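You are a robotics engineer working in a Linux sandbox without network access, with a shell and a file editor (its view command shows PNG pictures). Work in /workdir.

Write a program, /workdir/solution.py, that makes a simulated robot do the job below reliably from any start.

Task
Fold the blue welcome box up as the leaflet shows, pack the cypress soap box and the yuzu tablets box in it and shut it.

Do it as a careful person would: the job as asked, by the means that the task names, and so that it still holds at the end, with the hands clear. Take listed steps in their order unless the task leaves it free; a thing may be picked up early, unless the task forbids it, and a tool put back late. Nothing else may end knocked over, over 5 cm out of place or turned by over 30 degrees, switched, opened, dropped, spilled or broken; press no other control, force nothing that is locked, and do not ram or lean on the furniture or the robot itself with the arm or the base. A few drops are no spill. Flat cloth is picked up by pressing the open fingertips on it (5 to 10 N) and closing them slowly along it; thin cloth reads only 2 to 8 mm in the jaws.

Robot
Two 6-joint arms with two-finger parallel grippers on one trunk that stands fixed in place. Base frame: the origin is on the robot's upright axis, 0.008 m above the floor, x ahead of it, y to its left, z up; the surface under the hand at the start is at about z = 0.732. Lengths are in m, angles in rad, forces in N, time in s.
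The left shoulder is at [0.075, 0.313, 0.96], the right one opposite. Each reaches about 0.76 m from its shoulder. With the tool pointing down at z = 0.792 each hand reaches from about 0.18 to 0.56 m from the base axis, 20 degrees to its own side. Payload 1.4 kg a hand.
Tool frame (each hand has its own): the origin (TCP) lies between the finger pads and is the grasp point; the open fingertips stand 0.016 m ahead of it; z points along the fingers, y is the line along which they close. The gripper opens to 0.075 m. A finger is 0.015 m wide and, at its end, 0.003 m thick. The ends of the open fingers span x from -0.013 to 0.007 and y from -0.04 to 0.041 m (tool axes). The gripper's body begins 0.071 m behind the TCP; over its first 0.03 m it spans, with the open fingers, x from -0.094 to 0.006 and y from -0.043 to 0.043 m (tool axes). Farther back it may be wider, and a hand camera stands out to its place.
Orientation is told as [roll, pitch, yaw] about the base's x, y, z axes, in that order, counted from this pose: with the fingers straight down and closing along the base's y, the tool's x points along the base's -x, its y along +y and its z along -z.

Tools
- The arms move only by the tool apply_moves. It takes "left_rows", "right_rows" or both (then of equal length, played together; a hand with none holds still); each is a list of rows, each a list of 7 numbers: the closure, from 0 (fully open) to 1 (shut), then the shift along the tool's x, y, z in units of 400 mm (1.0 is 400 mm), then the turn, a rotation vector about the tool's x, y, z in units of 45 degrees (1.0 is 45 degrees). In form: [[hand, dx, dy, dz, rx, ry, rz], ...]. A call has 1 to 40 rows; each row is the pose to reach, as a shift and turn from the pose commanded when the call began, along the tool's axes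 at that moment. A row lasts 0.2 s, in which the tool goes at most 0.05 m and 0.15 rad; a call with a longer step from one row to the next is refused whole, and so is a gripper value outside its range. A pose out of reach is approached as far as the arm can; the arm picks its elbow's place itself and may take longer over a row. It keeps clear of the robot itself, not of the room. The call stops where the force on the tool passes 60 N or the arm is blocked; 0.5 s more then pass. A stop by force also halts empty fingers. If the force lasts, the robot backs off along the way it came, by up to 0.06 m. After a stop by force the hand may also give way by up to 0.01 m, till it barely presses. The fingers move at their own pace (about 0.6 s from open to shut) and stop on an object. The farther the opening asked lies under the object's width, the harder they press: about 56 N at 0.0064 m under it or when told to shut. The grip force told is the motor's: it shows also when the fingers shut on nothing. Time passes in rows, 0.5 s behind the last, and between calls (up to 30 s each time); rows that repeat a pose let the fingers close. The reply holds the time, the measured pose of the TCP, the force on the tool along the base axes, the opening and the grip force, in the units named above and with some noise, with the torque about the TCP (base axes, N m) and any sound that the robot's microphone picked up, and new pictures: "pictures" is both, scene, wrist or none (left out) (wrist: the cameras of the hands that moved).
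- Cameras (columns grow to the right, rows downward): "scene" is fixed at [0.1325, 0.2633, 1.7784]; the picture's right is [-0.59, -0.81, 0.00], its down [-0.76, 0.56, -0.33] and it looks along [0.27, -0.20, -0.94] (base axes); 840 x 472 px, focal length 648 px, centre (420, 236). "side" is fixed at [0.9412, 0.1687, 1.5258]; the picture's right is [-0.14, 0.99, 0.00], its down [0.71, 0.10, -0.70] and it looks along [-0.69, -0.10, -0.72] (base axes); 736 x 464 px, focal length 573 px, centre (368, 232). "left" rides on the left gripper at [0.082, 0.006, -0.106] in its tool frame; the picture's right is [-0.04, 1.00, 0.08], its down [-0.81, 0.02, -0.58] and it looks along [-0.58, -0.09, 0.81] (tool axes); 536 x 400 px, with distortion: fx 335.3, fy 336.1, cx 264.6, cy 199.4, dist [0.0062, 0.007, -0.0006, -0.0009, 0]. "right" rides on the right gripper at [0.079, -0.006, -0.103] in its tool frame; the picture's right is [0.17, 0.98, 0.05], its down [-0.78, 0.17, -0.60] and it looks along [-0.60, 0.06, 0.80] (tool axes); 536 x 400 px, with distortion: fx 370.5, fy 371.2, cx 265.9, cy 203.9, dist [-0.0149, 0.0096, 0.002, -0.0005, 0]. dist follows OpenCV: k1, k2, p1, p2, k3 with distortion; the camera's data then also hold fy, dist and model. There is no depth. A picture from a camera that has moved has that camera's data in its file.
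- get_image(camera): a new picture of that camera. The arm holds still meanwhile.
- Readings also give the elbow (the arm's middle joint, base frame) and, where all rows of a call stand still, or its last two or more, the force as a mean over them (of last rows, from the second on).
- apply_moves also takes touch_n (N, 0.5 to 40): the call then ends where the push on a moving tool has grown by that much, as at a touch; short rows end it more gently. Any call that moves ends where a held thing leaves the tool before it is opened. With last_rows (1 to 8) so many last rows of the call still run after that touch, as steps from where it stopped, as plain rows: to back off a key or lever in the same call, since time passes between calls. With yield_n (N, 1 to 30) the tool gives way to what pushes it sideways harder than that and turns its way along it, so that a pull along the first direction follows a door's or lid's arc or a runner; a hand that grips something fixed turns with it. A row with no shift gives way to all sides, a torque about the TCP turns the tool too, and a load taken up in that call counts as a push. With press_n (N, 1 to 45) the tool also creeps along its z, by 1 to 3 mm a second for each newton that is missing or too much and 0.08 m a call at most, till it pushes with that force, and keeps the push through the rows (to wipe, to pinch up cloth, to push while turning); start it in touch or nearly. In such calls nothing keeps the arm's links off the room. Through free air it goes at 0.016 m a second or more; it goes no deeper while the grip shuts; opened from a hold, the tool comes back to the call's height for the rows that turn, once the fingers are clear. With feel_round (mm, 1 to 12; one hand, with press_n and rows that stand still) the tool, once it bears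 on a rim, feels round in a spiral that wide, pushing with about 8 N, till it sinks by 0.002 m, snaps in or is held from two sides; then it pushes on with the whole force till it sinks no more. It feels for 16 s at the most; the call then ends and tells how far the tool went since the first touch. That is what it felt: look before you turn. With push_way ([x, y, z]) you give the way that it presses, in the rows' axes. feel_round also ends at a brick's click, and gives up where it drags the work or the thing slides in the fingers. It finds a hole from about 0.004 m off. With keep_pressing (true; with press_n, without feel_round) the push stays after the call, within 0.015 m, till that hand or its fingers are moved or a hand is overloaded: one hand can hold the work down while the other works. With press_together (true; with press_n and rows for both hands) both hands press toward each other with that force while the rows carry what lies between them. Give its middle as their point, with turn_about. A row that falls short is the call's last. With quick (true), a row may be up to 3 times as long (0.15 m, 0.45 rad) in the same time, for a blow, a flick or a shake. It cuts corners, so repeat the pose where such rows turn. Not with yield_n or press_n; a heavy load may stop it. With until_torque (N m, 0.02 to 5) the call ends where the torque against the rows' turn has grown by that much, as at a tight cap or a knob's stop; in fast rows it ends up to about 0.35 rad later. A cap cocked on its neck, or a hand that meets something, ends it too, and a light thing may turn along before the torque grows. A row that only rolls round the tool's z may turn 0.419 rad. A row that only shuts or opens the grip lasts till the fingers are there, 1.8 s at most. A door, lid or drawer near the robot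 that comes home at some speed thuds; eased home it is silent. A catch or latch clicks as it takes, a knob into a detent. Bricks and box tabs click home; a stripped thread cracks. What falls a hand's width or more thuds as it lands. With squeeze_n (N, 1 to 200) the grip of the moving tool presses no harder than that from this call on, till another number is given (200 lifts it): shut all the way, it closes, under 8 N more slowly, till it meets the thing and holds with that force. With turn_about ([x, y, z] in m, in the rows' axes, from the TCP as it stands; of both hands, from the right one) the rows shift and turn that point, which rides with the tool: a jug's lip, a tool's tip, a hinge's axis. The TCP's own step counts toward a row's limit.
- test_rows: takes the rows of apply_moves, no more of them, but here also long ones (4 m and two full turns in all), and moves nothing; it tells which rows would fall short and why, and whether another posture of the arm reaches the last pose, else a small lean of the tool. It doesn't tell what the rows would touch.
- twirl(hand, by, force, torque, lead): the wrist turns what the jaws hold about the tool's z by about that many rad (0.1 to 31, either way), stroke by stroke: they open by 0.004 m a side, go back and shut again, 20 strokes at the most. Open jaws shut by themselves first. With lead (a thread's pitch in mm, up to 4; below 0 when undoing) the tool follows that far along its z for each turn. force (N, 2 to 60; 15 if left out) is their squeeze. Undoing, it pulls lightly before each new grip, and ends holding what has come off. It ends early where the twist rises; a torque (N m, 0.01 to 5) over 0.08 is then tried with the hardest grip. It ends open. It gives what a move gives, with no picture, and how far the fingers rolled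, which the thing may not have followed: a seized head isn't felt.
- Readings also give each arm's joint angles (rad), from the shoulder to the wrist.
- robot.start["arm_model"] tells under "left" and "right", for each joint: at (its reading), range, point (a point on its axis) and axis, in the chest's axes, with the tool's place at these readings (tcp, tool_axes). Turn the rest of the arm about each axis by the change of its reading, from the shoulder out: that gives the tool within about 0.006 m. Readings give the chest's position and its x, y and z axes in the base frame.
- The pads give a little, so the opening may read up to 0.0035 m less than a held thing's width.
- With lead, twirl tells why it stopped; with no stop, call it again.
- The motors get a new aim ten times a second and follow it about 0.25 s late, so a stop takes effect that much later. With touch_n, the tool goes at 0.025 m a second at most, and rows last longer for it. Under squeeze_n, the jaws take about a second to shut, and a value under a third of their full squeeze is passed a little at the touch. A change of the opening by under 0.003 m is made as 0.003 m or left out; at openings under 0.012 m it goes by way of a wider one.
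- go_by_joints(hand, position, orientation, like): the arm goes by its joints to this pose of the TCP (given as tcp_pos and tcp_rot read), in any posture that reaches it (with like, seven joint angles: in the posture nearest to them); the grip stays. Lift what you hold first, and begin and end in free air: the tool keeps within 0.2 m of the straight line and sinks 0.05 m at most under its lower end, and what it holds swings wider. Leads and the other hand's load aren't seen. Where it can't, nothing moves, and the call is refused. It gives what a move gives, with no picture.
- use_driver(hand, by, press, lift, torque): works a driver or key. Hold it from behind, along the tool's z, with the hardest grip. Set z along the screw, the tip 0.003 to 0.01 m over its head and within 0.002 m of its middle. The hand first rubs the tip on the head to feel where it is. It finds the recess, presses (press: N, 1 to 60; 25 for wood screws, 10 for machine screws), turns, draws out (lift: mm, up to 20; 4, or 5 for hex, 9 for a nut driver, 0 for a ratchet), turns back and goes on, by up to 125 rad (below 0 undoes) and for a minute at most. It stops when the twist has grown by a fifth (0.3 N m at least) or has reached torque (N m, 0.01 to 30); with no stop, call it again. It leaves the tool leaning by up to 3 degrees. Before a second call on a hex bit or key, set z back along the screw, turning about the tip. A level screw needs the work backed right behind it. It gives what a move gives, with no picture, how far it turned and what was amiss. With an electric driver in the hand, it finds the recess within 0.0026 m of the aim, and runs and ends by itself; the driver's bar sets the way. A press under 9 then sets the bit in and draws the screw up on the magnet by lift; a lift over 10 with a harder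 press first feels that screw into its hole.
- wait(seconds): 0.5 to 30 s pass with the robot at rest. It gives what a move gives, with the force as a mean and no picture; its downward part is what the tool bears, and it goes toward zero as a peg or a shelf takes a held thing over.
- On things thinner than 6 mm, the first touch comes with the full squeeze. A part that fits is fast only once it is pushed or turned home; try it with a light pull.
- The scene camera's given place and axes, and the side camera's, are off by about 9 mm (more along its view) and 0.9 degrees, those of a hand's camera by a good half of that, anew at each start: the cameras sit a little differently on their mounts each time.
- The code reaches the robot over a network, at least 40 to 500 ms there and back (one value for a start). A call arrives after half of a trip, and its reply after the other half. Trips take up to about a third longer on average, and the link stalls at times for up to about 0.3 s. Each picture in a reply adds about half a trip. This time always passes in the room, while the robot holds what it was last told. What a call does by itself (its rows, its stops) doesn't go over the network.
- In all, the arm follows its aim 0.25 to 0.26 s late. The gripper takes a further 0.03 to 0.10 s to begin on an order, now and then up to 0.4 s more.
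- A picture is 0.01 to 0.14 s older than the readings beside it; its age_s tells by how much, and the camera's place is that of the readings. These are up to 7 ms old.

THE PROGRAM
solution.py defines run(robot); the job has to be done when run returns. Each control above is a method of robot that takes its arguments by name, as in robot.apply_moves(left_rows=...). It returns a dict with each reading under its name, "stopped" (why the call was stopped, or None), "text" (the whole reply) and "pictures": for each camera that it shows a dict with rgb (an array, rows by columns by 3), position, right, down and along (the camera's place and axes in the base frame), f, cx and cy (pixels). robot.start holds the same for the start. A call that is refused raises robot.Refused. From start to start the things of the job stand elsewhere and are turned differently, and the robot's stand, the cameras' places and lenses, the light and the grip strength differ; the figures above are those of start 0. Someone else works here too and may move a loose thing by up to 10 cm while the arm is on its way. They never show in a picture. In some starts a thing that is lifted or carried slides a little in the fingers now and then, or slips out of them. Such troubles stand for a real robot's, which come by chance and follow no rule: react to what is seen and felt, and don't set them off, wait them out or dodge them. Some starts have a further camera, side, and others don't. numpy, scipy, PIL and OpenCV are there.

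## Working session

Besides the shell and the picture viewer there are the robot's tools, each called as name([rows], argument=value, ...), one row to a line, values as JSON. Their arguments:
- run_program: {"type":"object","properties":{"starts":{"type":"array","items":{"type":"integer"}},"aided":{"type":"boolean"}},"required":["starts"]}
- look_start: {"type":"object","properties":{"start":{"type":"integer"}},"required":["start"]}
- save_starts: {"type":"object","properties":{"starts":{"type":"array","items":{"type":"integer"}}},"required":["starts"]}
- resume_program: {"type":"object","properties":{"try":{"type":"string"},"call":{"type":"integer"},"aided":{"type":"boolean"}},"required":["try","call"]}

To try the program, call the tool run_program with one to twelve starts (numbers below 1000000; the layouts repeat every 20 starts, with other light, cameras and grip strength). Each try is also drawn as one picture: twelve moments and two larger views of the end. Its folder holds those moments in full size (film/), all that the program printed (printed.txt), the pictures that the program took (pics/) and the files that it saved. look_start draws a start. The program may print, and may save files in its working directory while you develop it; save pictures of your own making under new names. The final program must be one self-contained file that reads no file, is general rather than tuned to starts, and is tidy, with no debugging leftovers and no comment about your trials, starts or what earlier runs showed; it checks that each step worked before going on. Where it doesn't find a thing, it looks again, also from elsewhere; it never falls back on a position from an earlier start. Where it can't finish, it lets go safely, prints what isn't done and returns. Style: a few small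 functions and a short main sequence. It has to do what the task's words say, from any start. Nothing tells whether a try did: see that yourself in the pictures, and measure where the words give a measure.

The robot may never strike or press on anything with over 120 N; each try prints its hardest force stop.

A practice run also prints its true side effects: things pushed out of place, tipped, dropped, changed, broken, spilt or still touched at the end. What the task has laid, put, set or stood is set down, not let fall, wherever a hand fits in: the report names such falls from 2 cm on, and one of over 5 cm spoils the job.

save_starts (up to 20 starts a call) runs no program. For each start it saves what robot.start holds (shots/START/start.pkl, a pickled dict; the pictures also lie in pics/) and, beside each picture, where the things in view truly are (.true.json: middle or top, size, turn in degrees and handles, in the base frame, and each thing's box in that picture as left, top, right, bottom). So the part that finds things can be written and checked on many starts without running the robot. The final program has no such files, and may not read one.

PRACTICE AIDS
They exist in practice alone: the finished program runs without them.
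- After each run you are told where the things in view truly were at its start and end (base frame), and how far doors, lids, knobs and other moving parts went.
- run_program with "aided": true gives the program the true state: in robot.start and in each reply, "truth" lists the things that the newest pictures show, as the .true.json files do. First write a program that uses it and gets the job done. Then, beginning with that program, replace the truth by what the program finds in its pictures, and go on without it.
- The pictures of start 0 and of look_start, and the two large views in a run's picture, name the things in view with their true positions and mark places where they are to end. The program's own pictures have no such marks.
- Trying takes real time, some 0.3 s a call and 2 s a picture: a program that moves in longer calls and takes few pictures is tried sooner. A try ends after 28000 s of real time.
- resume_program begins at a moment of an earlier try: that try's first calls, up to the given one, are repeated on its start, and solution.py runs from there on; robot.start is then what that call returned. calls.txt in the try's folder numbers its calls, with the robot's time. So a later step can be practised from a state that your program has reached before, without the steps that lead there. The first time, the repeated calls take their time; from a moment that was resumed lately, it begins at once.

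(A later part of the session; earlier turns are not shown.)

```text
truly, at the start (base frame, m): blue welcome box middle [0.424, -0.014, 0.733], turned -55.0 degrees; cypress soap box middle [0.575, -0.233, 0.741], turned -16.0 degrees; blue welcome box inside top [0.428, -0.012, 0.735], turned -55.0 degrees; yuzu tablets box middle [0.501, 0.308, 0.739], turned 144.0 degrees; blue welcome box left inner wall middle [0.318, 0.139, 0.733], turned to -0.0 degrees (shut 90.0, open 0.0); blue welcome box left wall top middle [0.336, 0.114, 0.733], turned to -0.0 degrees (shut 90.0, open 0.0); blue welcome box right front ear middle [0.423, -0.151, 0.733], turned to -0.0 degrees (shut 90.0, open 0.0); blue pyjama top middle [0.63, 0.599, 0.766], its own corners (two of the hem, then the upper outer ends) [[0.666, 0.504, 0.735], [0.665, 0.596, 0.733], [0.699, 0.671, 0.736], [0.536, 0.561, 0.733]], the middle of its top edge [0.585, 0.692, 0.742], 23% lying open
truly, at the end (base frame, m): blue welcome box middle [0.372, 0.002, 0.733], turned -91.0 degrees; cypress soap box middle [0.385, 0.006, 0.744], turned 88.0 degrees; blue welcome box inside top [0.376, 0.002, 0.735], turned -91.0 degrees; yuzu tablets box middle [0.388, 0.0, 0.761], turned 89.0 degrees; blue welcome box left wall top middle [0.374, 0.093, 0.791], turned to 94.0 degrees (shut 90.0, open 0.0); blue welcome box right wall top middle [0.37, -0.088, 0.791], turned to 94.1 degrees (shut 90.0, open 0.0); blue welcome box left front ear middle [0.345, 0.093, 0.761], turned to 89.4 degrees (shut 90.0, open 0.0); blue welcome box right front ear middle [0.341, -0.087, 0.761], turned to 89.4 degrees (shut 90.0, open 0.0); blue welcome box left outer wall middle [0.374, 0.096, 0.762], turned to 89.5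 degrees (shut 90.0, open 0.0); blue welcome box right outer wall middle [0.37, -0.091, 0.762], turned to 89.5 degrees (shut 90.0, open 0.0); blue welcome box left inner wall middle [0.374, 0.089, 0.763], turned to 85.2 degrees (shut 90.0, open 0.0); blue welcome box left lid wing middle [0.375, 0.083, 0.768], turned to 93.3 degrees (shut 90.0, open 0.0); blue welcome box right inner wall middle [0.37, -0.084, 0.763], turned to 85.2 degrees (shut 90.0, open 0.0); blue welcome box right lid wing middle [0.372, -0.078, 0.768], turned to 94.5 degrees (shut 90.0, open 0.0); blue welcome box left back ear middle [0.403, 0.092, 0.76], turned to 89.4 degrees (shut 90.0, open 0.0); blue welcome box right back ear middle [0.399, -0.088, 0.76], turned to 89.5 degrees (shut 90.0, open 0.0)
truly, parts that move: blue welcome box left inner wall turns from 90 (shut) to 0 (open) degrees: -0 at the start, -0 to 111.2 on the way, 85.2 at the end; blue welcome box left wall top turns from 90 (shut) to 0 (open) degrees: -0 at the start, -0 to 99.5 on the way, 94 at the end; blue welcome box right front ear turns from 90 (shut) to 0 (open) degrees: -0 at the start, -27.1 to 149.6 on the way, 89.4 at the end; blue welcome box left back ear turns from 90 (shut) to 0 (open) degrees: 0 at the start, -11.9 to 145.5 on the way, 89.4 at the end; blue welcome box left outer wall turns from 90 (shut) to 0 (open) degrees: -0 at the start, -0 to 90.5 on the way, 89.5 at the end; blue welcome box left lid wing turns from 90 (shut) to 0 (open) degrees: 0 at the start, -0.2 to 162.3 on the way, 93.3 at the end; blue welcome box back wall turns from 90 (shut) to 0 (open) degrees: -0 at the start, -0 to 141.8 on the way, 91.1 at the end; blue welcome box left front ear turns from 90 (shut) to 0 (open) degrees: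 -0 at the start, -27.1 to 148.5 on the way, 89.4 at the end
The box is folded, packed and shut.

start 423: the program ran to its end; ended at 1162 s after 585 calls; force stops 0; side effects: none; picture: runs/129_start423/film.png
truly, at the start (base frame, m): blue welcome box middle [0.312, 0.087, 0.739], turned -86.0 degrees; cypress soap box middle [0.396, -0.213, 0.747], turned 151.0 degrees; blue welcome box inside top [0.316, 0.087, 0.74], turned -86.0 degrees; yuzu tablets box middle [0.488, 0.367, 0.745], turned -16.0 degrees; blue welcome box right front ear middle [0.241, -0.031, 0.739], turned to -0.0 degrees (shut 90.0, open 0.0); blue welcome box right outer wall middle [0.32, -0.036, 0.739], turned to -0.0 degrees (shut 90.0, open 0.0); blue welcome box right wall top middle [0.322, -0.068, 0.739], turned to -0.0 degrees (shut 90.0, open 0.0); blue welcome box right inner wall middle [0.324, -0.099, 0.739], turned to -0.0 degrees (shut 90.0, open 0.0); blue welcome box right back ear middle [0.398, -0.021, 0.739], turned to 0.0 degrees (shut 90.0, open 0.0); blue welcome box front wall middle [0.232, 0.081, 0.739], turned to 0.0 degrees (shut 90.0, open 0.0); blue welcome box back wall middle [0.393, 0.092, 0.739], turned to -0.0 degrees (shut 90.0, open 0.0); blue welcome box right lid wing middle [0.478, -0.006, 0.739], turned to 0.0 degrees (shut 90.0, open 0.0); blue welcome box left front ear middle [0.226, 0.194, 0.739], turned to -0.0 degrees (shut 90.0, open 0.0); blue welcome box lid middle [0.471, 0.097, 0.739], turned to -0.0 degrees (shut 90.0, open 0.0); blue welcome box left outer wall middle [0.305, 0.209, 0.739], turned to -0.0 degrees (shut 90.0, open 0.0); blue welcome box left back ear middle [0.384, 0.204, 0.739], turned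 to 0.0 degrees (shut 90.0, open 0.0)
truly, at the end (base frame, m): blue welcome box middle [0.384, -0.003, 0.739], turned -90.0 degrees; cypress soap box middle [0.397, -0.004, 0.75], turned -89.0 degrees; blue welcome box inside top [0.388, -0.003, 0.74], turned -90.0 degrees; yuzu tablets box middle [0.398, -0.009, 0.767], turned -90.0 degrees; blue welcome box left wall top middle [0.384, 0.087, 0.796], turned to 94.1 degrees (shut 90.0, open 0.0); blue welcome box right wall top middle [0.384, -0.094, 0.797], turned to 92.0 degrees (shut 90.0, open 0.0); blue welcome box left front ear middle [0.355, 0.087, 0.766], turned to 89.4 degrees (shut 90.0, open 0.0); blue welcome box right front ear middle [0.354, -0.094, 0.766], turned to 89.4 degrees (shut 90.0, open 0.0); blue welcome box left outer wall middle [0.384, 0.09, 0.768], turned to 89.5 degrees (shut 90.0, open 0.0); blue welcome box right outer wall middle [0.384, -0.097, 0.768], turned to 89.5 degrees (shut 90.0, open 0.0); blue welcome box left inner wall middle [0.384, 0.083, 0.768], turned to 85.2 degrees (shut 90.0, open 0.0); blue welcome box left lid wing middle [0.385, 0.078, 0.773], turned to 91.8 degrees (shut 90.0, open 0.0); blue welcome box right inner wall middle [0.384, -0.09, 0.768], turned to 87.2 degrees (shut 90.0, open 0.0); blue welcome box right lid wing middle [0.385, -0.085, 0.773], turned to 92.3 degrees (shut 90.0, open 0.0); blue welcome box left back ear middle [0.412, 0.087, 0.766], turned to 89.4 degrees (shut 90.0, open 0.0); blue welcome box right back ear middle [0.412, -0.094, 0.766], turned to 89.5 degrees (shut 90.0, open 0.0)
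truly, parts that move: blue welcome box right front ear turns from 90 (shut) to 0 (open) degrees: -0 at the start, -16.3 to 150.6 on the way, 89.4 at the end; blue welcome box right outer wall turns from 90 (shut) to 0 (open) degrees: -0 at the start, -0 to 90.4 on the way, 89.5 at the end; blue welcome box right wall top turns from 90 (shut) to 0 (open) degrees: -0 at the start, -0.5 to 98.5 on the way, 92 at the end; blue welcome box right inner wall turns from 90 (shut) to 0 (open) degrees: -0 at the start, -0 to 110.8 on the way, 87.2 at the end; blue welcome box right back ear turns from 90 (shut) to 0 (open) degrees: 0 at the start, -16.8 to 148.3 on the way, 89.5 at the end; blue welcome box front wall turns from 90 (shut) to 0 (open) degrees: 0 at the start, 0 to 144.1 on the way, 89.3 at the end; blue welcome box back wall turns from 90 (shut) to 0 (open) degrees: -0 at the start, -0 to 144.1 on the way, 91.1 at the end; blue welcome box right lid wing turns from 90 (shut) to 0 (open) degrees: 0 at the start, 0 to 160.4 on the way, 92.3 at the end
The box is folded, packed and shut.
```

```bash
cd /workdir; cat src/g_fold.py; cat src/z_main.py; cat dev/mk.sh
```

```text
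# ---------------------------------------------------------------- folding the tray

TRAY = {name: 0. if name.endswith(('floor', 'lid', 'tuck', 'wing')) else 89.5 for name in PANELS}
CORNER = (6.5, 0, 0)  # the fingertip's edge on the camera's side
SLANT = dict(out=25, spot=CORNER)
NOTCH = np.array([[(111, 108, 0), (.35, 1, 0)]])  # where a fingertip can push the blank, and the way out from there
WALL_FOOT = np.array([[(52, 75, CARD), (-1, 0, 0)]])
FLAP_EDGES = np.array([[(-49, 200, 0), (-1, 0, 0)], [(49, 200, 0), (1, 0, 0)], [(15, 221, 0), (0, 1, 0)]])


def cos(deg):
    return np.cos(np.radians(deg))


def sin(deg):
    return np.sin(np.radians(deg))


def on(panel, folds, *point):
    """Where a point of a panel lies at these folds, and the panel's normal."""
    m = panel_poses(folds)[panel]
    return carry(m, point), m[:3, 2]


def attempt(rig, action, *args):
    """Carries an action out and leaves both hands parked; tells whether it ran to its end."""
    try:
        action(rig, *args)
        rig.park()
        return True
    except Trouble:
        rig.retreat()
        return False


def loose_parts(rig):
    """How the walls and the ears may stand now; while the lid is low, the box may as well rest on that."""
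    folds = rig.folds
    if folds['back'] < 45:
        return [[{'back': deg, 'floor': tipped * deg} for deg in range(0, 46, 3) for tipped in (0, 1)]]
    walls = [angles(name, int(folds[name]) - 18, 102, 2) for name in ('back', 'front') if folds[name] > 45]
    ears = [angles(name, -48, 0, 6) if folds[name] < 45 else angles(name, 60, 99) for name in folds if 'ear' in name]
    return walls + ears if folds['right outer'] < 20 else []


def crease(rig, name, good, least, action, *args):
    """Repeats an action till the fold stays at a good angle; it has to keep the least one."""
    for _ in range(5):
        if rig.folds[name] >= good:
            return
        if rig.folds['right outer'] < 20:
            square(rig)
        choices = *loose_parts(rig), angles(name, int(rig.folds[name]) - 9, 108, 2)
        if attempt(rig, action, *args):
            rig.folds[name] = good + 5
        rig.look(*choices)
    if rig.folds[name] < least:
        raise Trouble(f'the {name} flap stays at only {rig.folds[name]:.0f} degrees')


def slide(rig, choice):
    """Pushes the box by its edges, with fingertips that are kept a hair above the table, on which they would jam."""
    def edge_point(hand, edge, s, away=0.):
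        return carry(rig.own(hand, between(rig.place, goal, s)), edge[0] + away * edge[1])

    def pulled(hand, edge):
        start, outside, end = (edge_point(hand, edge, *step) for step in ((0, 0), (0, 1), (1, 0)))
        return (end - start) @ (outside - start)

    def touch(hand, s, away=0.):
        x, y, z = edge_point(hand, edges[hand], s, away)
        back = np.interp(norm(HOME[:2, 3] + (x, y) - SHOULDER), (349, 650), (-15, 52))
        if choice is NOTCH:
            return at(x, y, z, yaw=0, back=max(3, back), spot=CORNER)
        return at(x, y, z, out=38, back=max(3, back), spot=CORNER) if choice is WALL_FOOT else at(x, y, z, back=back, **SLANT)

    def trails():
        return np.array([rig.trail(hand) for hand in HANDS])

    rig.frame, goal = HOME, pose(p=(rig.goal, 0 if choice is NOTCH else np.clip(rig.place[1, 3], -30, 30), TABLE))
    edges = {hand: min(choice, key=lambda edge: pulled(hand, edge)) for hand in HANDS}
    length = max(norm(edge_point(hand, edge, 1) - edge_point(hand, edge, 0)) for hand, edge in edges.items())
    rig.go('left', *([shifted(touch(hand, 0, 12), 0, z / 3, z) for z in (80, 12, 0)] for hand in HANDS))
    rig.go('left', *(pushing(touch(hand, 0, 12), 0, 0, -6) for hand in HANDS))
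    levels, lifts, end = 1 - trails()[:, 2], -1 - trails()[:, 2], 1 + 6 / length
    for step in [(0, 6)] + [(s, 0) for s in np.linspace(0, end, 2 + int(length / 8))]:
        rig.go('left', *(shifted(touch(hand, *step), 0, 0, lift) for hand, lift in zip(HANDS, lifts)))
        lifts += .8 * (levels - lifts + trails()[:, 2]) + np.maximum(norm(trails()[:, :2], axis=1) - 9, 0) / 4
    rig.go('left', *([shifted(touch(hand, end, 6), 0, z / 3, z) for z in (15, 80)] for hand in HANDS))


def square(rig):
    """Brings the box to where it is to be worked on."""
    flat = rig.folds['back'] < 8
    for _ in range(5):
        if rig.in_place(1 if flat else (1, 2, 1)):
            return
        near = rig.place[0, 3] < 270  # no hand fits between such a box and the robot
        attempt(rig, slide, FLAP_EDGES if not (flat or near) else NOTCH if rig.folds['back'] < 25 else WALL_FOOT)
        rig.look(*loose_parts(rig))
    if not rig.in_place(3):
        raise Trouble('the box does not slide into place')


def hold(rig, hand, way):
    """Presses the box on the table."""
    touch = pushing(way, 0, 0, 0)
    rig.go(hand, [shifted(touch, 0, 50, 110), shifted(touch, 0, 0, 11)])
    rig.go(hand, [touch, way], step=6)


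def let_go(rig, hand):
    rig.go(hand, [shifted(rig.here(hand), *shift) for shift in ((0, 0, 0), (0, 0, 15), (0, 50, 110))], step=25)


def flap_hold(drag=0.):
    return at(0, 170, CARD, out=40, width=OPEN, spot=CORNER, push=(drag, 0, -30))


def pry(rig, hand, x, y):
    """Starts a crease: one finger pins the floor at x, y while the other grips the flap's cut edge and levers it up."""
    def way(tilt, z, span=OPEN, force=0.):
        way = at(x, y, z, back=np.sign(x) * tilt, spot=(0, -np.sign(x) * span / 2, 0), push=(0, 0, -force))
        return opened(way, OPEN if span == OPEN else 20)

    level = -np.degrees(CARD / OPEN)
    rig.go(hand, [way(level, 110), way(level, 12)])
    rig.go(hand, [way(level, CARD), way(level, CARD, OPEN, 36)], step=4)
    rig.go(hand, way(level, CARD, 71, 36), hold=4, squeeze_n=22)
    rig.go(hand, [way(tilt, CARD, 71 - tilt ** 2 / 450, 36) for tilt in range(5, 36, 5)], hold=10)
    rig.go(hand, [way(20, CARD, 69, 30), way(20, CARD, OPEN, 30)], hold=2)
    rig.go(hand, [way(15, CARD), way(15, 40), way(0, 110)], step=15, squeeze_n=200)


def back_way(deg, force=0.):
    """A finger behind the lid's wing; while that is low, it also bears on the wing's edge, turned away from the leaflet."""
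    reach, drop = np.interp(deg, (40, 70, 90, 130, 170), (148, 145, 145, 132, 130)), np.interp(deg, (90, 130), (15, 0))
    swing = np.interp(deg, (40, 70), (20, 0))
    return at(51.5 + reach * cos(deg), 98, reach * sin(deg) - drop, out=50 - swing / 5, swing=swing,
              push=force * ry(-deg) @ (np.interp(deg, (30, 54), (-3, 0)), 0, 1))


def fold_back(rig, hand, end):
    """Swings the back wall to that angle, by the lid."""
    if rig.folds['back'] < 32:
        start, under = 14, [(160, 175, 110), (184, 160, 20), (206, 98, 18), (189, 98, 18)]
    else:
        start, under = 30, [(120, 210, 110), (160, 180, 40), (186, 98, 40)]
    hold(rig, OTHER[hand], flap_hold())
    rig.go(hand, [at(*p, out=46, swing=20) for p in ((30, 210, 140), *under)])
    rig.go(hand, [back_way(deg, 1.5) for deg in range(start, end + 1, 8)], hold=25)
    rig.go(hand, [back_way(deg) for deg in np.linspace(end, .8 * end - 42, 8)])
    rig.go(hand, [at(120, 210, rig.here(hand)[0][2, 3] + 17, out=50), at(80, 215, 150, out=45), PARK])
    let_go(rig, OTHER[hand])


def fold_front(rig, hand):
    """Swings the front wall over, with a finger under its edge."""
    def way(deg, force=0.):
        return at(-54 - 58 * cos(deg), -50, 58 * sin(deg) - np.interp(deg, (15, 45), (12, 9)), **SLANT,
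                  back=np.interp(deg, (30, 90), (18, 0)), push=(force, 0, force * cos(deg) / 2))

    hold(rig, OTHER[hand], flap_hold())
    rig.go(hand, [shifted(way(15), *shift) for shift in ((0, 120, 120), (-6, 0, 50), (-6, 0, 0))])
    rig.go(hand, [way(deg, 3) for deg in range(15, 96, 8)], flap_hold(-3), step=5)
    rig.go(hand, [at(-32, -50, 48, **SLANT, push=(4, 0, 0)), wall_way(-1, 135, 3)], step=5)
    press_home(rig, hand, -1, 149)


def wall_way(s, deg, force=0.):
    """A fingertip on the outside of the back wall (s = 1) or of the front wall."""
    return at(s * (51.5 + 46 * cos(deg) + 3 * sin(deg)), 25 if s > 0 else -50, 1.5 + 46 * sin(deg) - 1.5 * cos(deg), **SLANT,
              push=(-s * force * sin(deg), 0, force * cos(deg)))


def to_wall(s, y=25):
    behind, before = ((20, 215, 150), (150, 200, 120), (150, 130, 45), (150, y, 45)), ((-95, 0, 110), (-95, -50, 45))
    return [at(*p, **SLANT) for p in (behind if s > 0 else before)]


def press_home(rig, hand, s, deg):
    """Presses a wall that leans inward down to that angle till its crease has set, and takes both hands away."""
    force = 4.
    for _ in range(6):
        rig.go(hand, wall_way(s, deg, force), flap_hold(4 * s), step=5, hold=3)
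        force = np.clip(force + np.clip(rig.trail(hand) @ wall_way(s, deg, 1)[1][1:], -7, 7), 0, 34)
    back = [wall_way(s, deg) for deg in range(135, 110 if s > 0 else 70, -10)]
    rig.go(hand, [wall_way(s, 135, 3), *back, *to_wall(s)[::-1], PARK], flap_hold())
    let_go(rig, OTHER[hand])


def press_wall(rig, hand, s):
    """Presses a wall that stands up far over, so that it springs back to upright."""
    hold(rig, OTHER[hand], flap_hold())
    rig.go(hand, to_wall(s))
    rig.go(hand, [wall_way(s, deg, 3) for deg in range(115 if s > 0 else 75, 136, 10)], flap_hold(3 * s))
    press_home(rig, hand, s, 154)


def raise_walls(rig):
    crease(rig, 'back', 13, 9, pry, 'left', 36, 104)
    crease(rig, 'back', 32, 25, fold_back, 'left', 94)  # high enough to clear the leaflet, low enough for the next pry
    rig.goal = HOME[0, 3]
    crease(rig, 'front', 13, 9, pry, 'right', -38, 45)
    crease(rig, 'back', 60, 50, fold_back, 'left', 142)
    crease(rig, 'front', 55, 55, fold_front, 'left')
    crease(rig, 'front', 81, 72, press_wall, 'left', -1)
    crease(rig, 'back', 80, 76, press_wall, 'left', 1)


def fold_ear(rig, hand, wall):
    """Swings an ear in from below, while the other hand's open jaws hold the floor and keep the walls upright."""
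    def way(deg, force=0., reach=36.):
        point, normal = on(f'left {wall} ear', {wall: rig.folds[wall], f'left {wall} ear': deg}, s * 68, 90 + reach, -3)
        return at(*point, yaw=80, out=22, back=np.interp(deg, (0, 150), (25, 30 if s > 0 else -15)),
                  push=force * normal if deg < 90 else (0, -force, 0))

    s, start = 1 if wall == 'back' else -1, min(-35, rig.folds[f'{hand} {wall} ear'] - 28)
    hold(rig, OTHER[hand], at(4, 37, 9, out=35, back=13, width=54, spot=CORNER, push=(0, 0, -34)))
    rig.look(hands=[hand])
    rig.go(hand, [shifted(way(start), 0, 80, 100), shifted(way(start + 10, 0, 70), 0, 0, 20), way(start)])
    rig.go(hand, [way(deg, 2) for deg in (*range(-15, 136, 15), 152)], hold=20)
    rig.go(hand, [way(deg) for deg in (130, 110, 90, 70)] + [shifted(way(70), 0, 70, 60), PARK])
    let_go(rig, OTHER[hand])


def fold_ears(rig):
    for hand, wall in 2 * list(product(HANDS, ('back', 'front'))):  # the second round is for ears that were knocked back
        crease(rig, f'{hand} {wall} ear', 78, 70, fold_ear, hand, wall)


def grip_front(rig, hand, grip=at(-53, 45, 25, out=30, back=2)):
    """Takes the front wall between the jaws, sets it upright and, if need be, the box straight."""
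    wide = opened(shifted(grip, 1.5 - 45 * cos(rig.folds['front']), 0, 0), 30)
    rig.go(hand, [shifted(wide, 0, 50, 90), wide])
    rig.go(hand, opened(wide, 0), hold=3, squeeze_n=30)
    rig.go(hand, grip)
    if not rig.in_place():
        rig.frame = rig.place = HOME
        rig.go(hand, grip, step=10)
    rig.go(hand, pushing(grip, 0, 0, -10))
    rig.folds['front'] = 90.
    rig.look(hands=[OTHER[hand]])


def free_front(rig, hand):
    wide = opened(shifted(rig.here(hand), -5, 0, 0), 20)
    rig.go(hand, rig.here(hand), hold=2)
    rig.go(hand, [wide] * 3 + [shifted(wide, 0, 20, 70 - wide[0][2, 3]), shifted(wide, -30, 140, 70), PARK], squeeze_n=200)


def lift_way(deg, force=0.):
    """A finger's flank under the edge of the side flap."""
    point, normal = on('left outer', {'left outer': deg}, -30, 214.6, -1.5)
    width = np.interp(deg, (35, 85), (0, 68))
    return at(*point, yaw=0, lean=18, out=min(45, 100 - deg), width=width, spot=(6.5, -5.5 - width / 2, -22),
              push=force * (normal + (deg < 55) * rx(90) @ normal))


def roll_way(deg, width=68.):
    """One fingertip on the inner wall as it turns over the upright outer wall, which stands between the jaws."""
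    top = min(88, .85 * deg)
    point, normal = on('left inner', {'left outer': 90, 'left top': top, 'left inner': deg - top}, -30, 196, -2)
    return at(*point, yaw=0, lean=18, out=np.interp(deg, (0, 60), (10, 0)), width=width, spot=(6.5, -width / 2, 0),
              push=2.5 * normal)


def astride(y, z, width, force=0., out=0.):
    """The jaws astride a side wall, with the outer fingertip at y and z."""
    return at(-28, y, z, yaw=0, lean=18, out=out, width=width, spot=(6.5, width / 2, 0), push=(0, 0, -force))


TO_SIDE = [at(-40, 200, 130, yaw=0), astride(105, 90, 30), astride(105, 12, 30)]


def lift_side(rig, hand):
    """Gets a finger under a side flap, while the other hand lifts the box, and creases the flap."""
    grip = rig.here(OTHER[hand])
    rig.go(hand, [shifted(lift_way(12.5), 0, 40, z) for z in (80, 0)], shifted(grip, 0, 0, 36))
    rig.go(hand, lift_way(12.5), step=15)
    rig.go(hand, [lift_way(15, 1), lift_way(25, 1)], [grip, pushing(grip, 0, 0, -14)], step=10)
    rig.go(hand, [lift_way(deg, 1) for deg in (35, 45, 55, 65, 75)], hold=5)
    rig.go(hand, [lift_way(55), shifted(lift_way(35), 0, 30, 0), shifted(lift_way(35), 0, 30, 70)])


def turn_side_over(rig, hand):
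    """Turns a creased side flap up and over, whether it is still straight or has been rolled before."""
    outer = rig.folds[hand + ' outer']
    if rig.folds[hand + ' top'] + rig.folds[hand + ' inner'] < 55:
        rig.go(hand, [shifted(lift_way(15), 0, y, z) for y, z in ((40, 90), (40, 0), (0, 0))])
        rig.go(hand, [lift_way(deg, 1) for deg in (25, 35, 45, 55, 65, 75, 85, 90)])
        rig.go(hand, [roll_way(deg) for deg in range(15, 91, 15)])
        rig.go(hand, [roll_way(105), roll_way(120)])
        rig.go(hand, [roll_way(deg, width) for deg, width in np.linspace((120, 62), (135, 37), 5)])
    else:
        rig.go(hand, [astride(180, z, OPEN, out=45) for z in (110, 46 * sin(outer))])
        rig.go(hand, [astride(95 + 48 * cos(deg), 47 * sin(deg), OPEN, out=45) for deg in np.linspace(outer, 92, 4)], step=10)
        rig.go(hand, [*[astride(93, 47, 50, out=45)] * 3, astride(93, 47, 50, out=20),
                      roll_way(108, 47), roll_way(122, 43), roll_way(135, 37)], step=6)
    rig.go(hand, [astride(96, 30, 24, 2)] * 3 + [astride(96, 14, 27, 4)], step=6, hold=3)
    if rig.trail(hand)[2] < -10:
        raise Trouble('the inner wall does not go down')


def side_states(hand):
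    """How a side flap may stand: rolled, straight or sprung back."""
    sprung = [(outer, *rest) for outer in range(0, 71, 5) for rest in ((0, 0), (35, 5), (55, 18), (55, 60), (30, 62))]
    return [dict(zip((hand + ' outer', hand + ' top', hand + ' inner'), state)) for state in [(90, 90, 90)] + sprung]


def draw_down(rig, hand):
    """Pinches a rolled side and slides down it, which draws its tab into the slot."""
    rig.go(hand, astride(97, 15, 14), hold=2)
    for squeeze in (9, 13, 18):  # the lightest grip that closes the wall slides best
        if rig.arms[hand].width > 10.5:
            rig.go(hand, opened(astride(96, 15, 12), 0), hold=4, squeeze_n=squeeze)
    for force in (28, 37, 46):
        if 'click' not in rig.heard:
            rig.go(hand, opened(astride(96, 8, 12, force), 0), step=2, hold=8)
    rig.go(hand, opened(astride(96, 10, 12), 0))
    rig.go(hand, [TO_SIDE[-1]] * 2 + TO_SIDE[::-1] + [PARK], squeeze_n=200)


def roll_side(rig, hand):
    """Rolls a side flap over the ears and pinches it."""
    rig.heard = ''
    grip_front(rig, OTHER[hand])
    if rig.folds[hand + ' outer'] < 22:
        lift_side(rig, hand)
    if rig.folds[OTHER[hand] + ' outer'] < 82:  # the ear of a leaning wall stands too high for the roll
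        upright = [at(120, 210, 135, out=50), *(back_way(deg) for deg in (58, 70, 84, 97))]
        rig.go(hand, upright, hold=3)
        rig.go(hand, upright[::-1], step=15)
    rig.go(hand, PARK)
    rig.look(angles('back', 66, 96), side_states(hand), hands=[hand])
    if rig.folds['back'] < 77:
        raise Trouble('the back wall leans too far')
    turn_side_over(rig, hand)
    rig.go(hand, opened(astride(96, 15, 12), 0), hold=8, squeeze_n=50)
    if not 6 < rig.arms[hand].width < 13:
        raise Trouble('the side wall does not close up')
    draw_down(rig, hand)
    free_front(rig, OTHER[hand])


def seat(rig, hand):
    """Presses a rolled side down, so that its tab clicks home."""
    if 'click' not in rig.heard:
        rig.go(hand, TO_SIDE)
        draw_down(rig, hand)
    top = at(-10, 87, 61, back=15)
    above = [shifted(top, -20, 60, 50), shifted(top, 0, 0, 35), shifted(top, 0, 0, 9)]
    rig.go(hand, above)
    rig.go(hand, pushing(top, 0, 0, -28), step=6, hold=3)
    rig.go(hand, [top, *above[::-1]])


def roll_sides(rig):
    for hand in ('right', 'left'):
        rig.heard, seated = '', rig.folds[hand + ' outer'] > 82
        for _ in range(6):
            if not seated:
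                action = seat if rig.folds[hand + ' outer'] > 82 else roll_side
                attempt(rig, action, hand)
                rig.look(side_states(hand))
                seated = action == seat and rig.folds[hand + ' outer'] > 82 and 'click' in rig.heard
        if not seated:
            raise Trouble(f'the tab of the {hand} side has not clicked home')
    rig.folds = dict(TRAY)


# ---------------------------------------------------------------- the job

STEPS = [('finding the box', calibrate), ('making room', make_room), ('raising the front and back walls', raise_walls),
         ('folding the ears in', fold_ears), ('rolling the side walls', roll_sides), ('packing', pack),
         ('shutting the lid', shut)]


def run(robot):
    rig = Rig(robot)
    for n, (_, step) in enumerate(STEPS):
        try:
            step(rig)
        except (Trouble, robot.Refused) as trouble:
            print(f"Stopped, since {trouble}. Not done: {', '.join(name for name, _ in STEPS[n:])}.")
            with suppress(Trouble, robot.Refused):
                rig.retreat()
            return
    print('The box is folded, packed and shut.')
#!/bin/bash
# mk.sh [python assignments: RESUME=('046_start9',120) STOP='pry' PICS=('roll_side',)]
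cd /workdir; (cat src/*.py dev/hook.py; echo "RESUME, STOP, PICS = None, None, ()"; for a in "$@"; do echo "$a"; done) > solution.py; python3 -m py_compile solution.py
```

View /workdir/runs/129_start413/film.png

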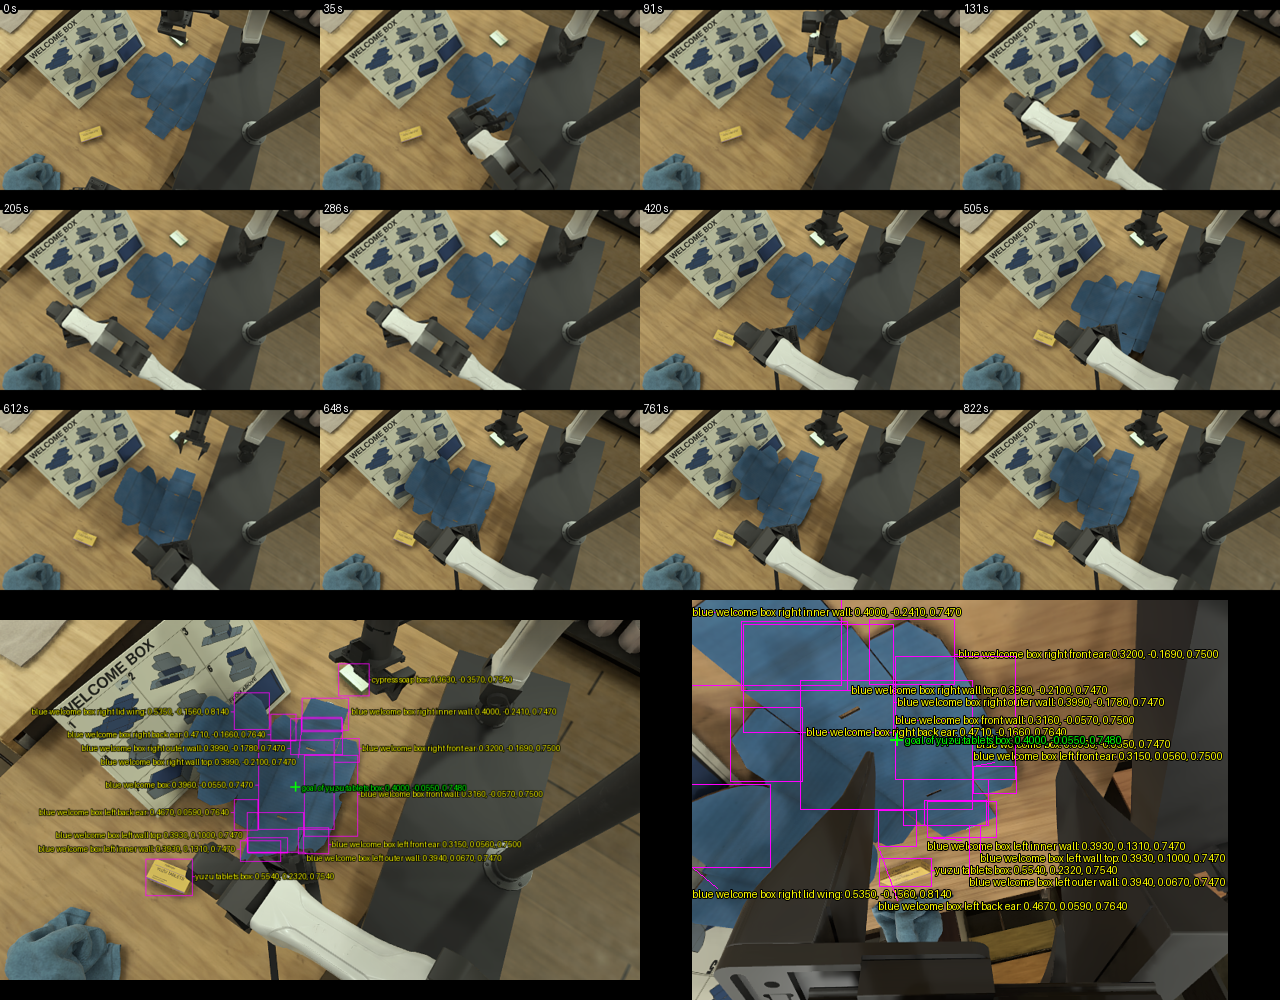

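View /workdir/runs/129_start414/film.png

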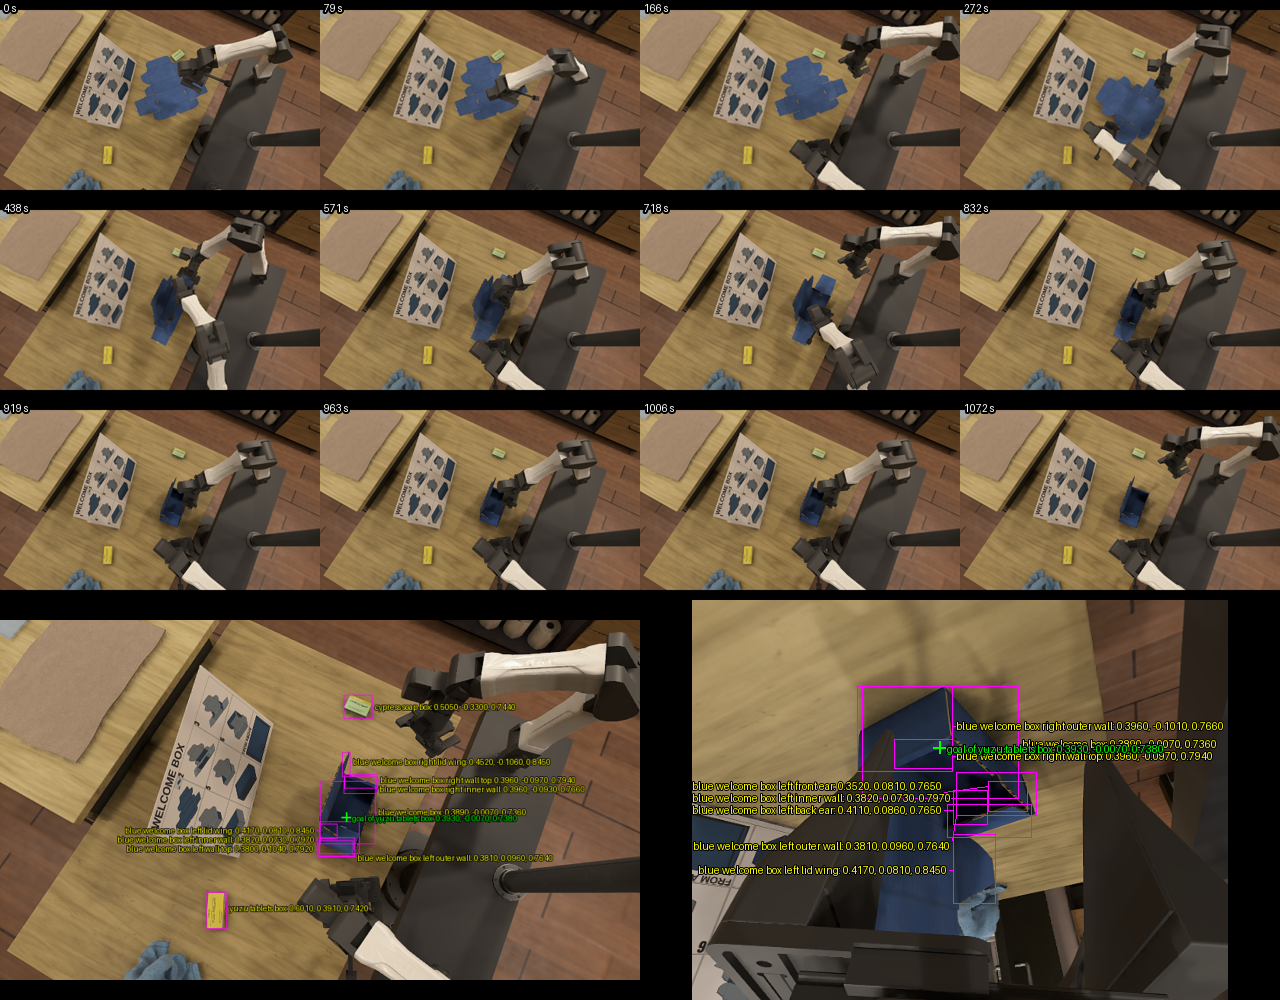

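```bash
cd /workdir && bash dev/mk.sh; cat dev/hook.py | head -120
```

```text
# ================================================================ DEV HOOK
import pickle, time, glob, sys, os, traceback
np.set_printoptions(precision=1, suppress=True, linewidth=200)
TN = {'front': 'front wall', 'back': 'back wall', 'lid': 'lid', 'tuck': 'tuck flap'}
for _h in HANDS:
    TN.update({f'{_h} {a}': f'{_h} {b}' for a, b in (('front ear', 'front ear'), ('back ear', 'back ear'), ('outer', 'outer wall'), ('top', 'wall top'), ('inner', 'inner wall'), ('wing', 'lid wing'))})
SL = "slide"
KNOWN = ('time', 'left_', 'right_', 'left joints', 'right joints', 'chest', 'taken', 'stops so far')
def ints(v): return ','.join(str(int(round(x))) for x in v)
def short(k): return ''.join(w[0] for w in k.split()) if ' ' in k else k
def xyw(m): return np.r_[m[:2, 3], to_vec(m[:3, :3])[2]]
class D:
    log, truth, n, W, rig, shown, lines, states, t0 = [], {}, 0, None, None, {}, [], {}, time.time()
def say(s, level=0):
    D.lines.append((level, D.n, s))
    with open('trace.txt', 'a') as f: f.write(f"{level} {D.n} {s}\n")
def where():
    f = sys._getframe(); o = []
    while f:
        if f.f_code.co_name not in ('where', 'note', 'call', 'play', 'go', 'view', 'run', 'attempt', 'dev_attempt', 'dev_play', 'dev_look', '<listcomp>', '<genexpr>', '<dictcomp>', 'carry_to'):
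            return f'{f.f_code.co_name}+{f.f_lineno - f.f_code.co_firstlineno}'
        f = f.f_back
def tfolds(): return {'floor': D.truth.get('blue welcome box', {}).get('tilt', 0), **{k: D.truth.get('blue welcome box ' + v, {}).get('now', 0.) for k, v in TN.items()}}
def tpose(name, deg=0):
    t = D.truth.get(name)
    if t is None: return None
    m = pose(rz(t['yaw'] + deg), (*1000 * np.array(t['centre'][:2]), TABLE))
    return m if D.W is None else D.W @ m
def tbox(): return tpose('blue welcome box', 90)
class Proxy:
    def __init__(self, robot): self._r, self.start, self.Refused = robot, robot.start, robot.Refused; self.note(robot.start)
    def note(self, reply):
        for t in reply.get('truth') or []: D.truth[t['name']] = t
        for l in reply['text'].split('\n'):
            if not l.startswith(KNOWN): say(f"! {where()} {l.replace('out of reach, approached as far as the arm can', '')[:140]}", int('left the tool' in l))
    def __getattr__(self, k):
        def call(**a):
            if k == 'apply_moves' and any(where().startswith(p) for p in PICS): a['pictures'] = 'both'
            r = getattr(self._r, k)(**a); D.n += 1; self.note(r); D.reply = r
            return r
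        return call
def record(rig, kind, **k):
    D.log.append(dict(kind=kind, n=D.n, tag=where(), frame=rig.frame, place=rig.place, folds=dict(rig.folds), tbox=tbox(), tfolds=tfolds(), items={n: (tpose(n), D.truth[n]) for n in D.truth if n.endswith(('soap box', 'tablets box'))},
                      qs={h: a.q for h, a in rig.arms.items()}, ws={h: a.width for h, a in rig.arms.items()}, **k))
_play, _view, _look, _attempt, _spot, _find, _fb = Rig.play, Rig.view, Rig.look, attempt, spot_items, find_items, find_blank
def dev_play(rig, rows, options):
    last = rows[:40][-1]
    try: return _play(rig, rows, options)
    finally:
        record(rig, 'move')
        for c, p in (D.reply.get('pictures') or {}).items():
            if c != 'side': record(rig, 'pic', cam=c, pic=p, camera=rig.scene if c == 'scene' else rig.arms[c].camera(p))
        f = tfolds(); ch = {k: v for k, v in f.items() if abs(v - D.shown.get(k, 0)) > 1.5}; D.shown.update(ch)
        e = ' '.join(f"{h[0]} {ints(rig.own(h, a.tip())[:2, 3])},{rig.own(h, a.tip())[2, 3]:.{int(where().startswith(SL))}f} e{ints((rig.own(h, a.tip()) - rig.own(h, last[h].tip))[:3, 3])}" + (f" w{a.width:.0f}" if abs(a.width - last[h].effort[0]) > 2 else '') for h, a in rig.arms.items() if h in last)
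        b = xyw(inv(rig.place) @ tbox()) if D.truth and D.W is not None else [0]
        say(f"{where()} {' '.join(f'{short(k)}={v:.0f}' for k, v in ch.items())}|{'box ' + ints(b) if max(map(abs, b)) > 2.5 else ''}| {e}" + ''.join(f' {f[k] if k in f else D.reply[k]:.1f}' for k in FINE), 1)
def dev_view(rig, camera):
    v = _view(rig, camera); record(rig, 'pic', cam=camera, pic=v.pic, camera=v.camera); D.log[-1]['tag'] = sys._getframe(1).f_code.co_name + ' ' + sys._getframe(2).f_code.co_name
    return v
def dev_look(rig, *choices, hands=HANDS):
    before = rig.place, dict(rig.folds); t = time.time()
    try: _look(rig, *choices, hands=hands)
    finally:
        record(rig, 'look', before=before, choices=choices, hands=hands); f = tfolds(); names = {k for c in choices for d in c for k in d} - {'floor'}
        if D.truth: say(f"  look {ints(xyw(rig.place))} e{ints(xyw(inv(tbox()) @ rig.place))} " + ' '.join(f'{short(k)}{f[k]:.0f}{v - f[k]:+.0f}' for k, v in rig.folds.items() if k in names or abs(v - f[k]) > (4 if ' ' not in k else 15) or abs(f[k] - D.lastf.get(k, 0)) > 4))
        else: say(f"  look {ints(xyw(rig.place))} " + ' '.join(f'{short(k)}{v:.0f}' for k, v in rig.folds.items() if k in names))
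        D.lastf = f
D.lastf = {}
def snapshot(rig):
    D.states[D.n] = pickle.dumps(dict(time=D.reply.get('time'), step=D.step, W=D.W, truth=D.truth, rig={k: v for k, v in vars(rig).items() if k not in ('robot', 'arms')}, arms={h: dict(vars(a), told=tuple(a.told), lens=dict(a.lens, rgb=np.zeros((*a.lens['rgb'].shape[:2], 0)))) for h, a in rig.arms.items()}))
def dev_attempt(rig, action, *args):
    if action.__name__ == STOP: raise SystemExit
    snapshot(rig); say(f"{action.__name__} {' '.join(str(a) for a in args if isinstance(a, (str, int)))}")
    def act(*a):
        try: action(*a)
        except Trouble as e: say(f'TROUBLE {e}'); raise
    o = _attempt(rig, act, *args)
    if ONCE: raise SystemExit
    if action.__name__ in ('put_in', 'set_aside', 'close_lid') and D.truth:
        say('  ' + ' '.join(f"{n[0]} {ints(xyw(inv(tbox()) @ tpose(n)))} z{1000 * (t['foot_top_z'][0] - D.truth['blue welcome box']['foot_top_z'][0]):.0f} t{t['tilt']}" for n, t in D.truth.items() if n.endswith(('soap box', 'tablets box'))))
    return o
def item_text(i):
    T = [tpose(n) for n in D.truth if n.endswith(('soap box', 'tablets box'))]
    e = min((xyw(inv(t) @ i.place) for t in T), key=lambda e: norm(e[:2])) if T else None
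    return f"{i.score:.2f}@{ints(i.place[:2, 3])}" + (f" e{ints([*e[:2], (e[2] + 90) % 180 - 90])}" if e is not None and norm(e[:2]) < 40 else '')
def spot_items(rig, count):
    o = _spot(rig, count); say('  spot ' + ' | '.join(map(item_text, o))); return o
def find_items(view, centre, reach, *a):
    o = _find(view, centre, reach, *a)
    if reach < 200: say('  near ' + ' | '.join(map(item_text, o[:2])))
    return o
_contents = contents
def contents(rig):
    o = _contents(rig); say('  near c' + ints(100 * o)); return o
def find_blank(rig):
    _fb(rig); say(f'blank {ints(xyw(rig.place))}')
Rig.play, Rig.view, Rig.look, attempt = dev_play, dev_view, dev_look, dev_attempt
def run(robot):
    first = 0
    try:
        if 'arm_model' in robot.start and not RESUME: rig = Rig(Proxy(robot))
        else:
            S = pickle.load(open(glob.glob(f'/workdir/runs/{RESUME[0]}*')[0] + '/states.pkl', 'rb')); s = pickle.loads(S[RESUME[1]])
            rig = Rig.__new__(Rig); rig.goal = 380.; vars(rig).update(s['rig']); rig.arms = {}; D.W, D.truth, D.n, first = s['W'], s['truth'], RESUME[1], s['step']; D.reply = robot.start; D.shown = tfolds()
            for h, v in s['arms'].items(): rig.arms[h] = Arm.__new__(Arm); vars(rig.arms[h]).update(v, told=Row(*v['told']))
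            rig.robot = Proxy(robot); rig.folds.update(FIX)
            for h, a in rig.arms.items():
                if not hasattr(a, 'lens'): a.lens = rig.view(h).pic; a.eye = pose(p=(0, 0, -TIP)) @ a.bracket(a.lens)
        D.rig, D.step = rig, first
        if DO: exec(DO, {**globals(), 'rig': rig}); raise SystemExit
        for D.step in range(first, len(STEPS)):
            STEPS[D.step][1](rig)
            if D.step == 0:
                if D.truth: D.W = rig.place @ inv(tbox())
                say('cal ' + ' '.join(f'{ints(a.offsets)} m{ints(a.mount[:3, 3])}' for a in rig.arms.values()) + (f' W{ints(xyw(inv(HOME) @ D.W @ HOME))}' if D.truth else '')); snapshot(rig)
        say('DONE')
    except Trouble as e: say(f'FAILED {e}')
    except SystemExit: say('STOP')
```

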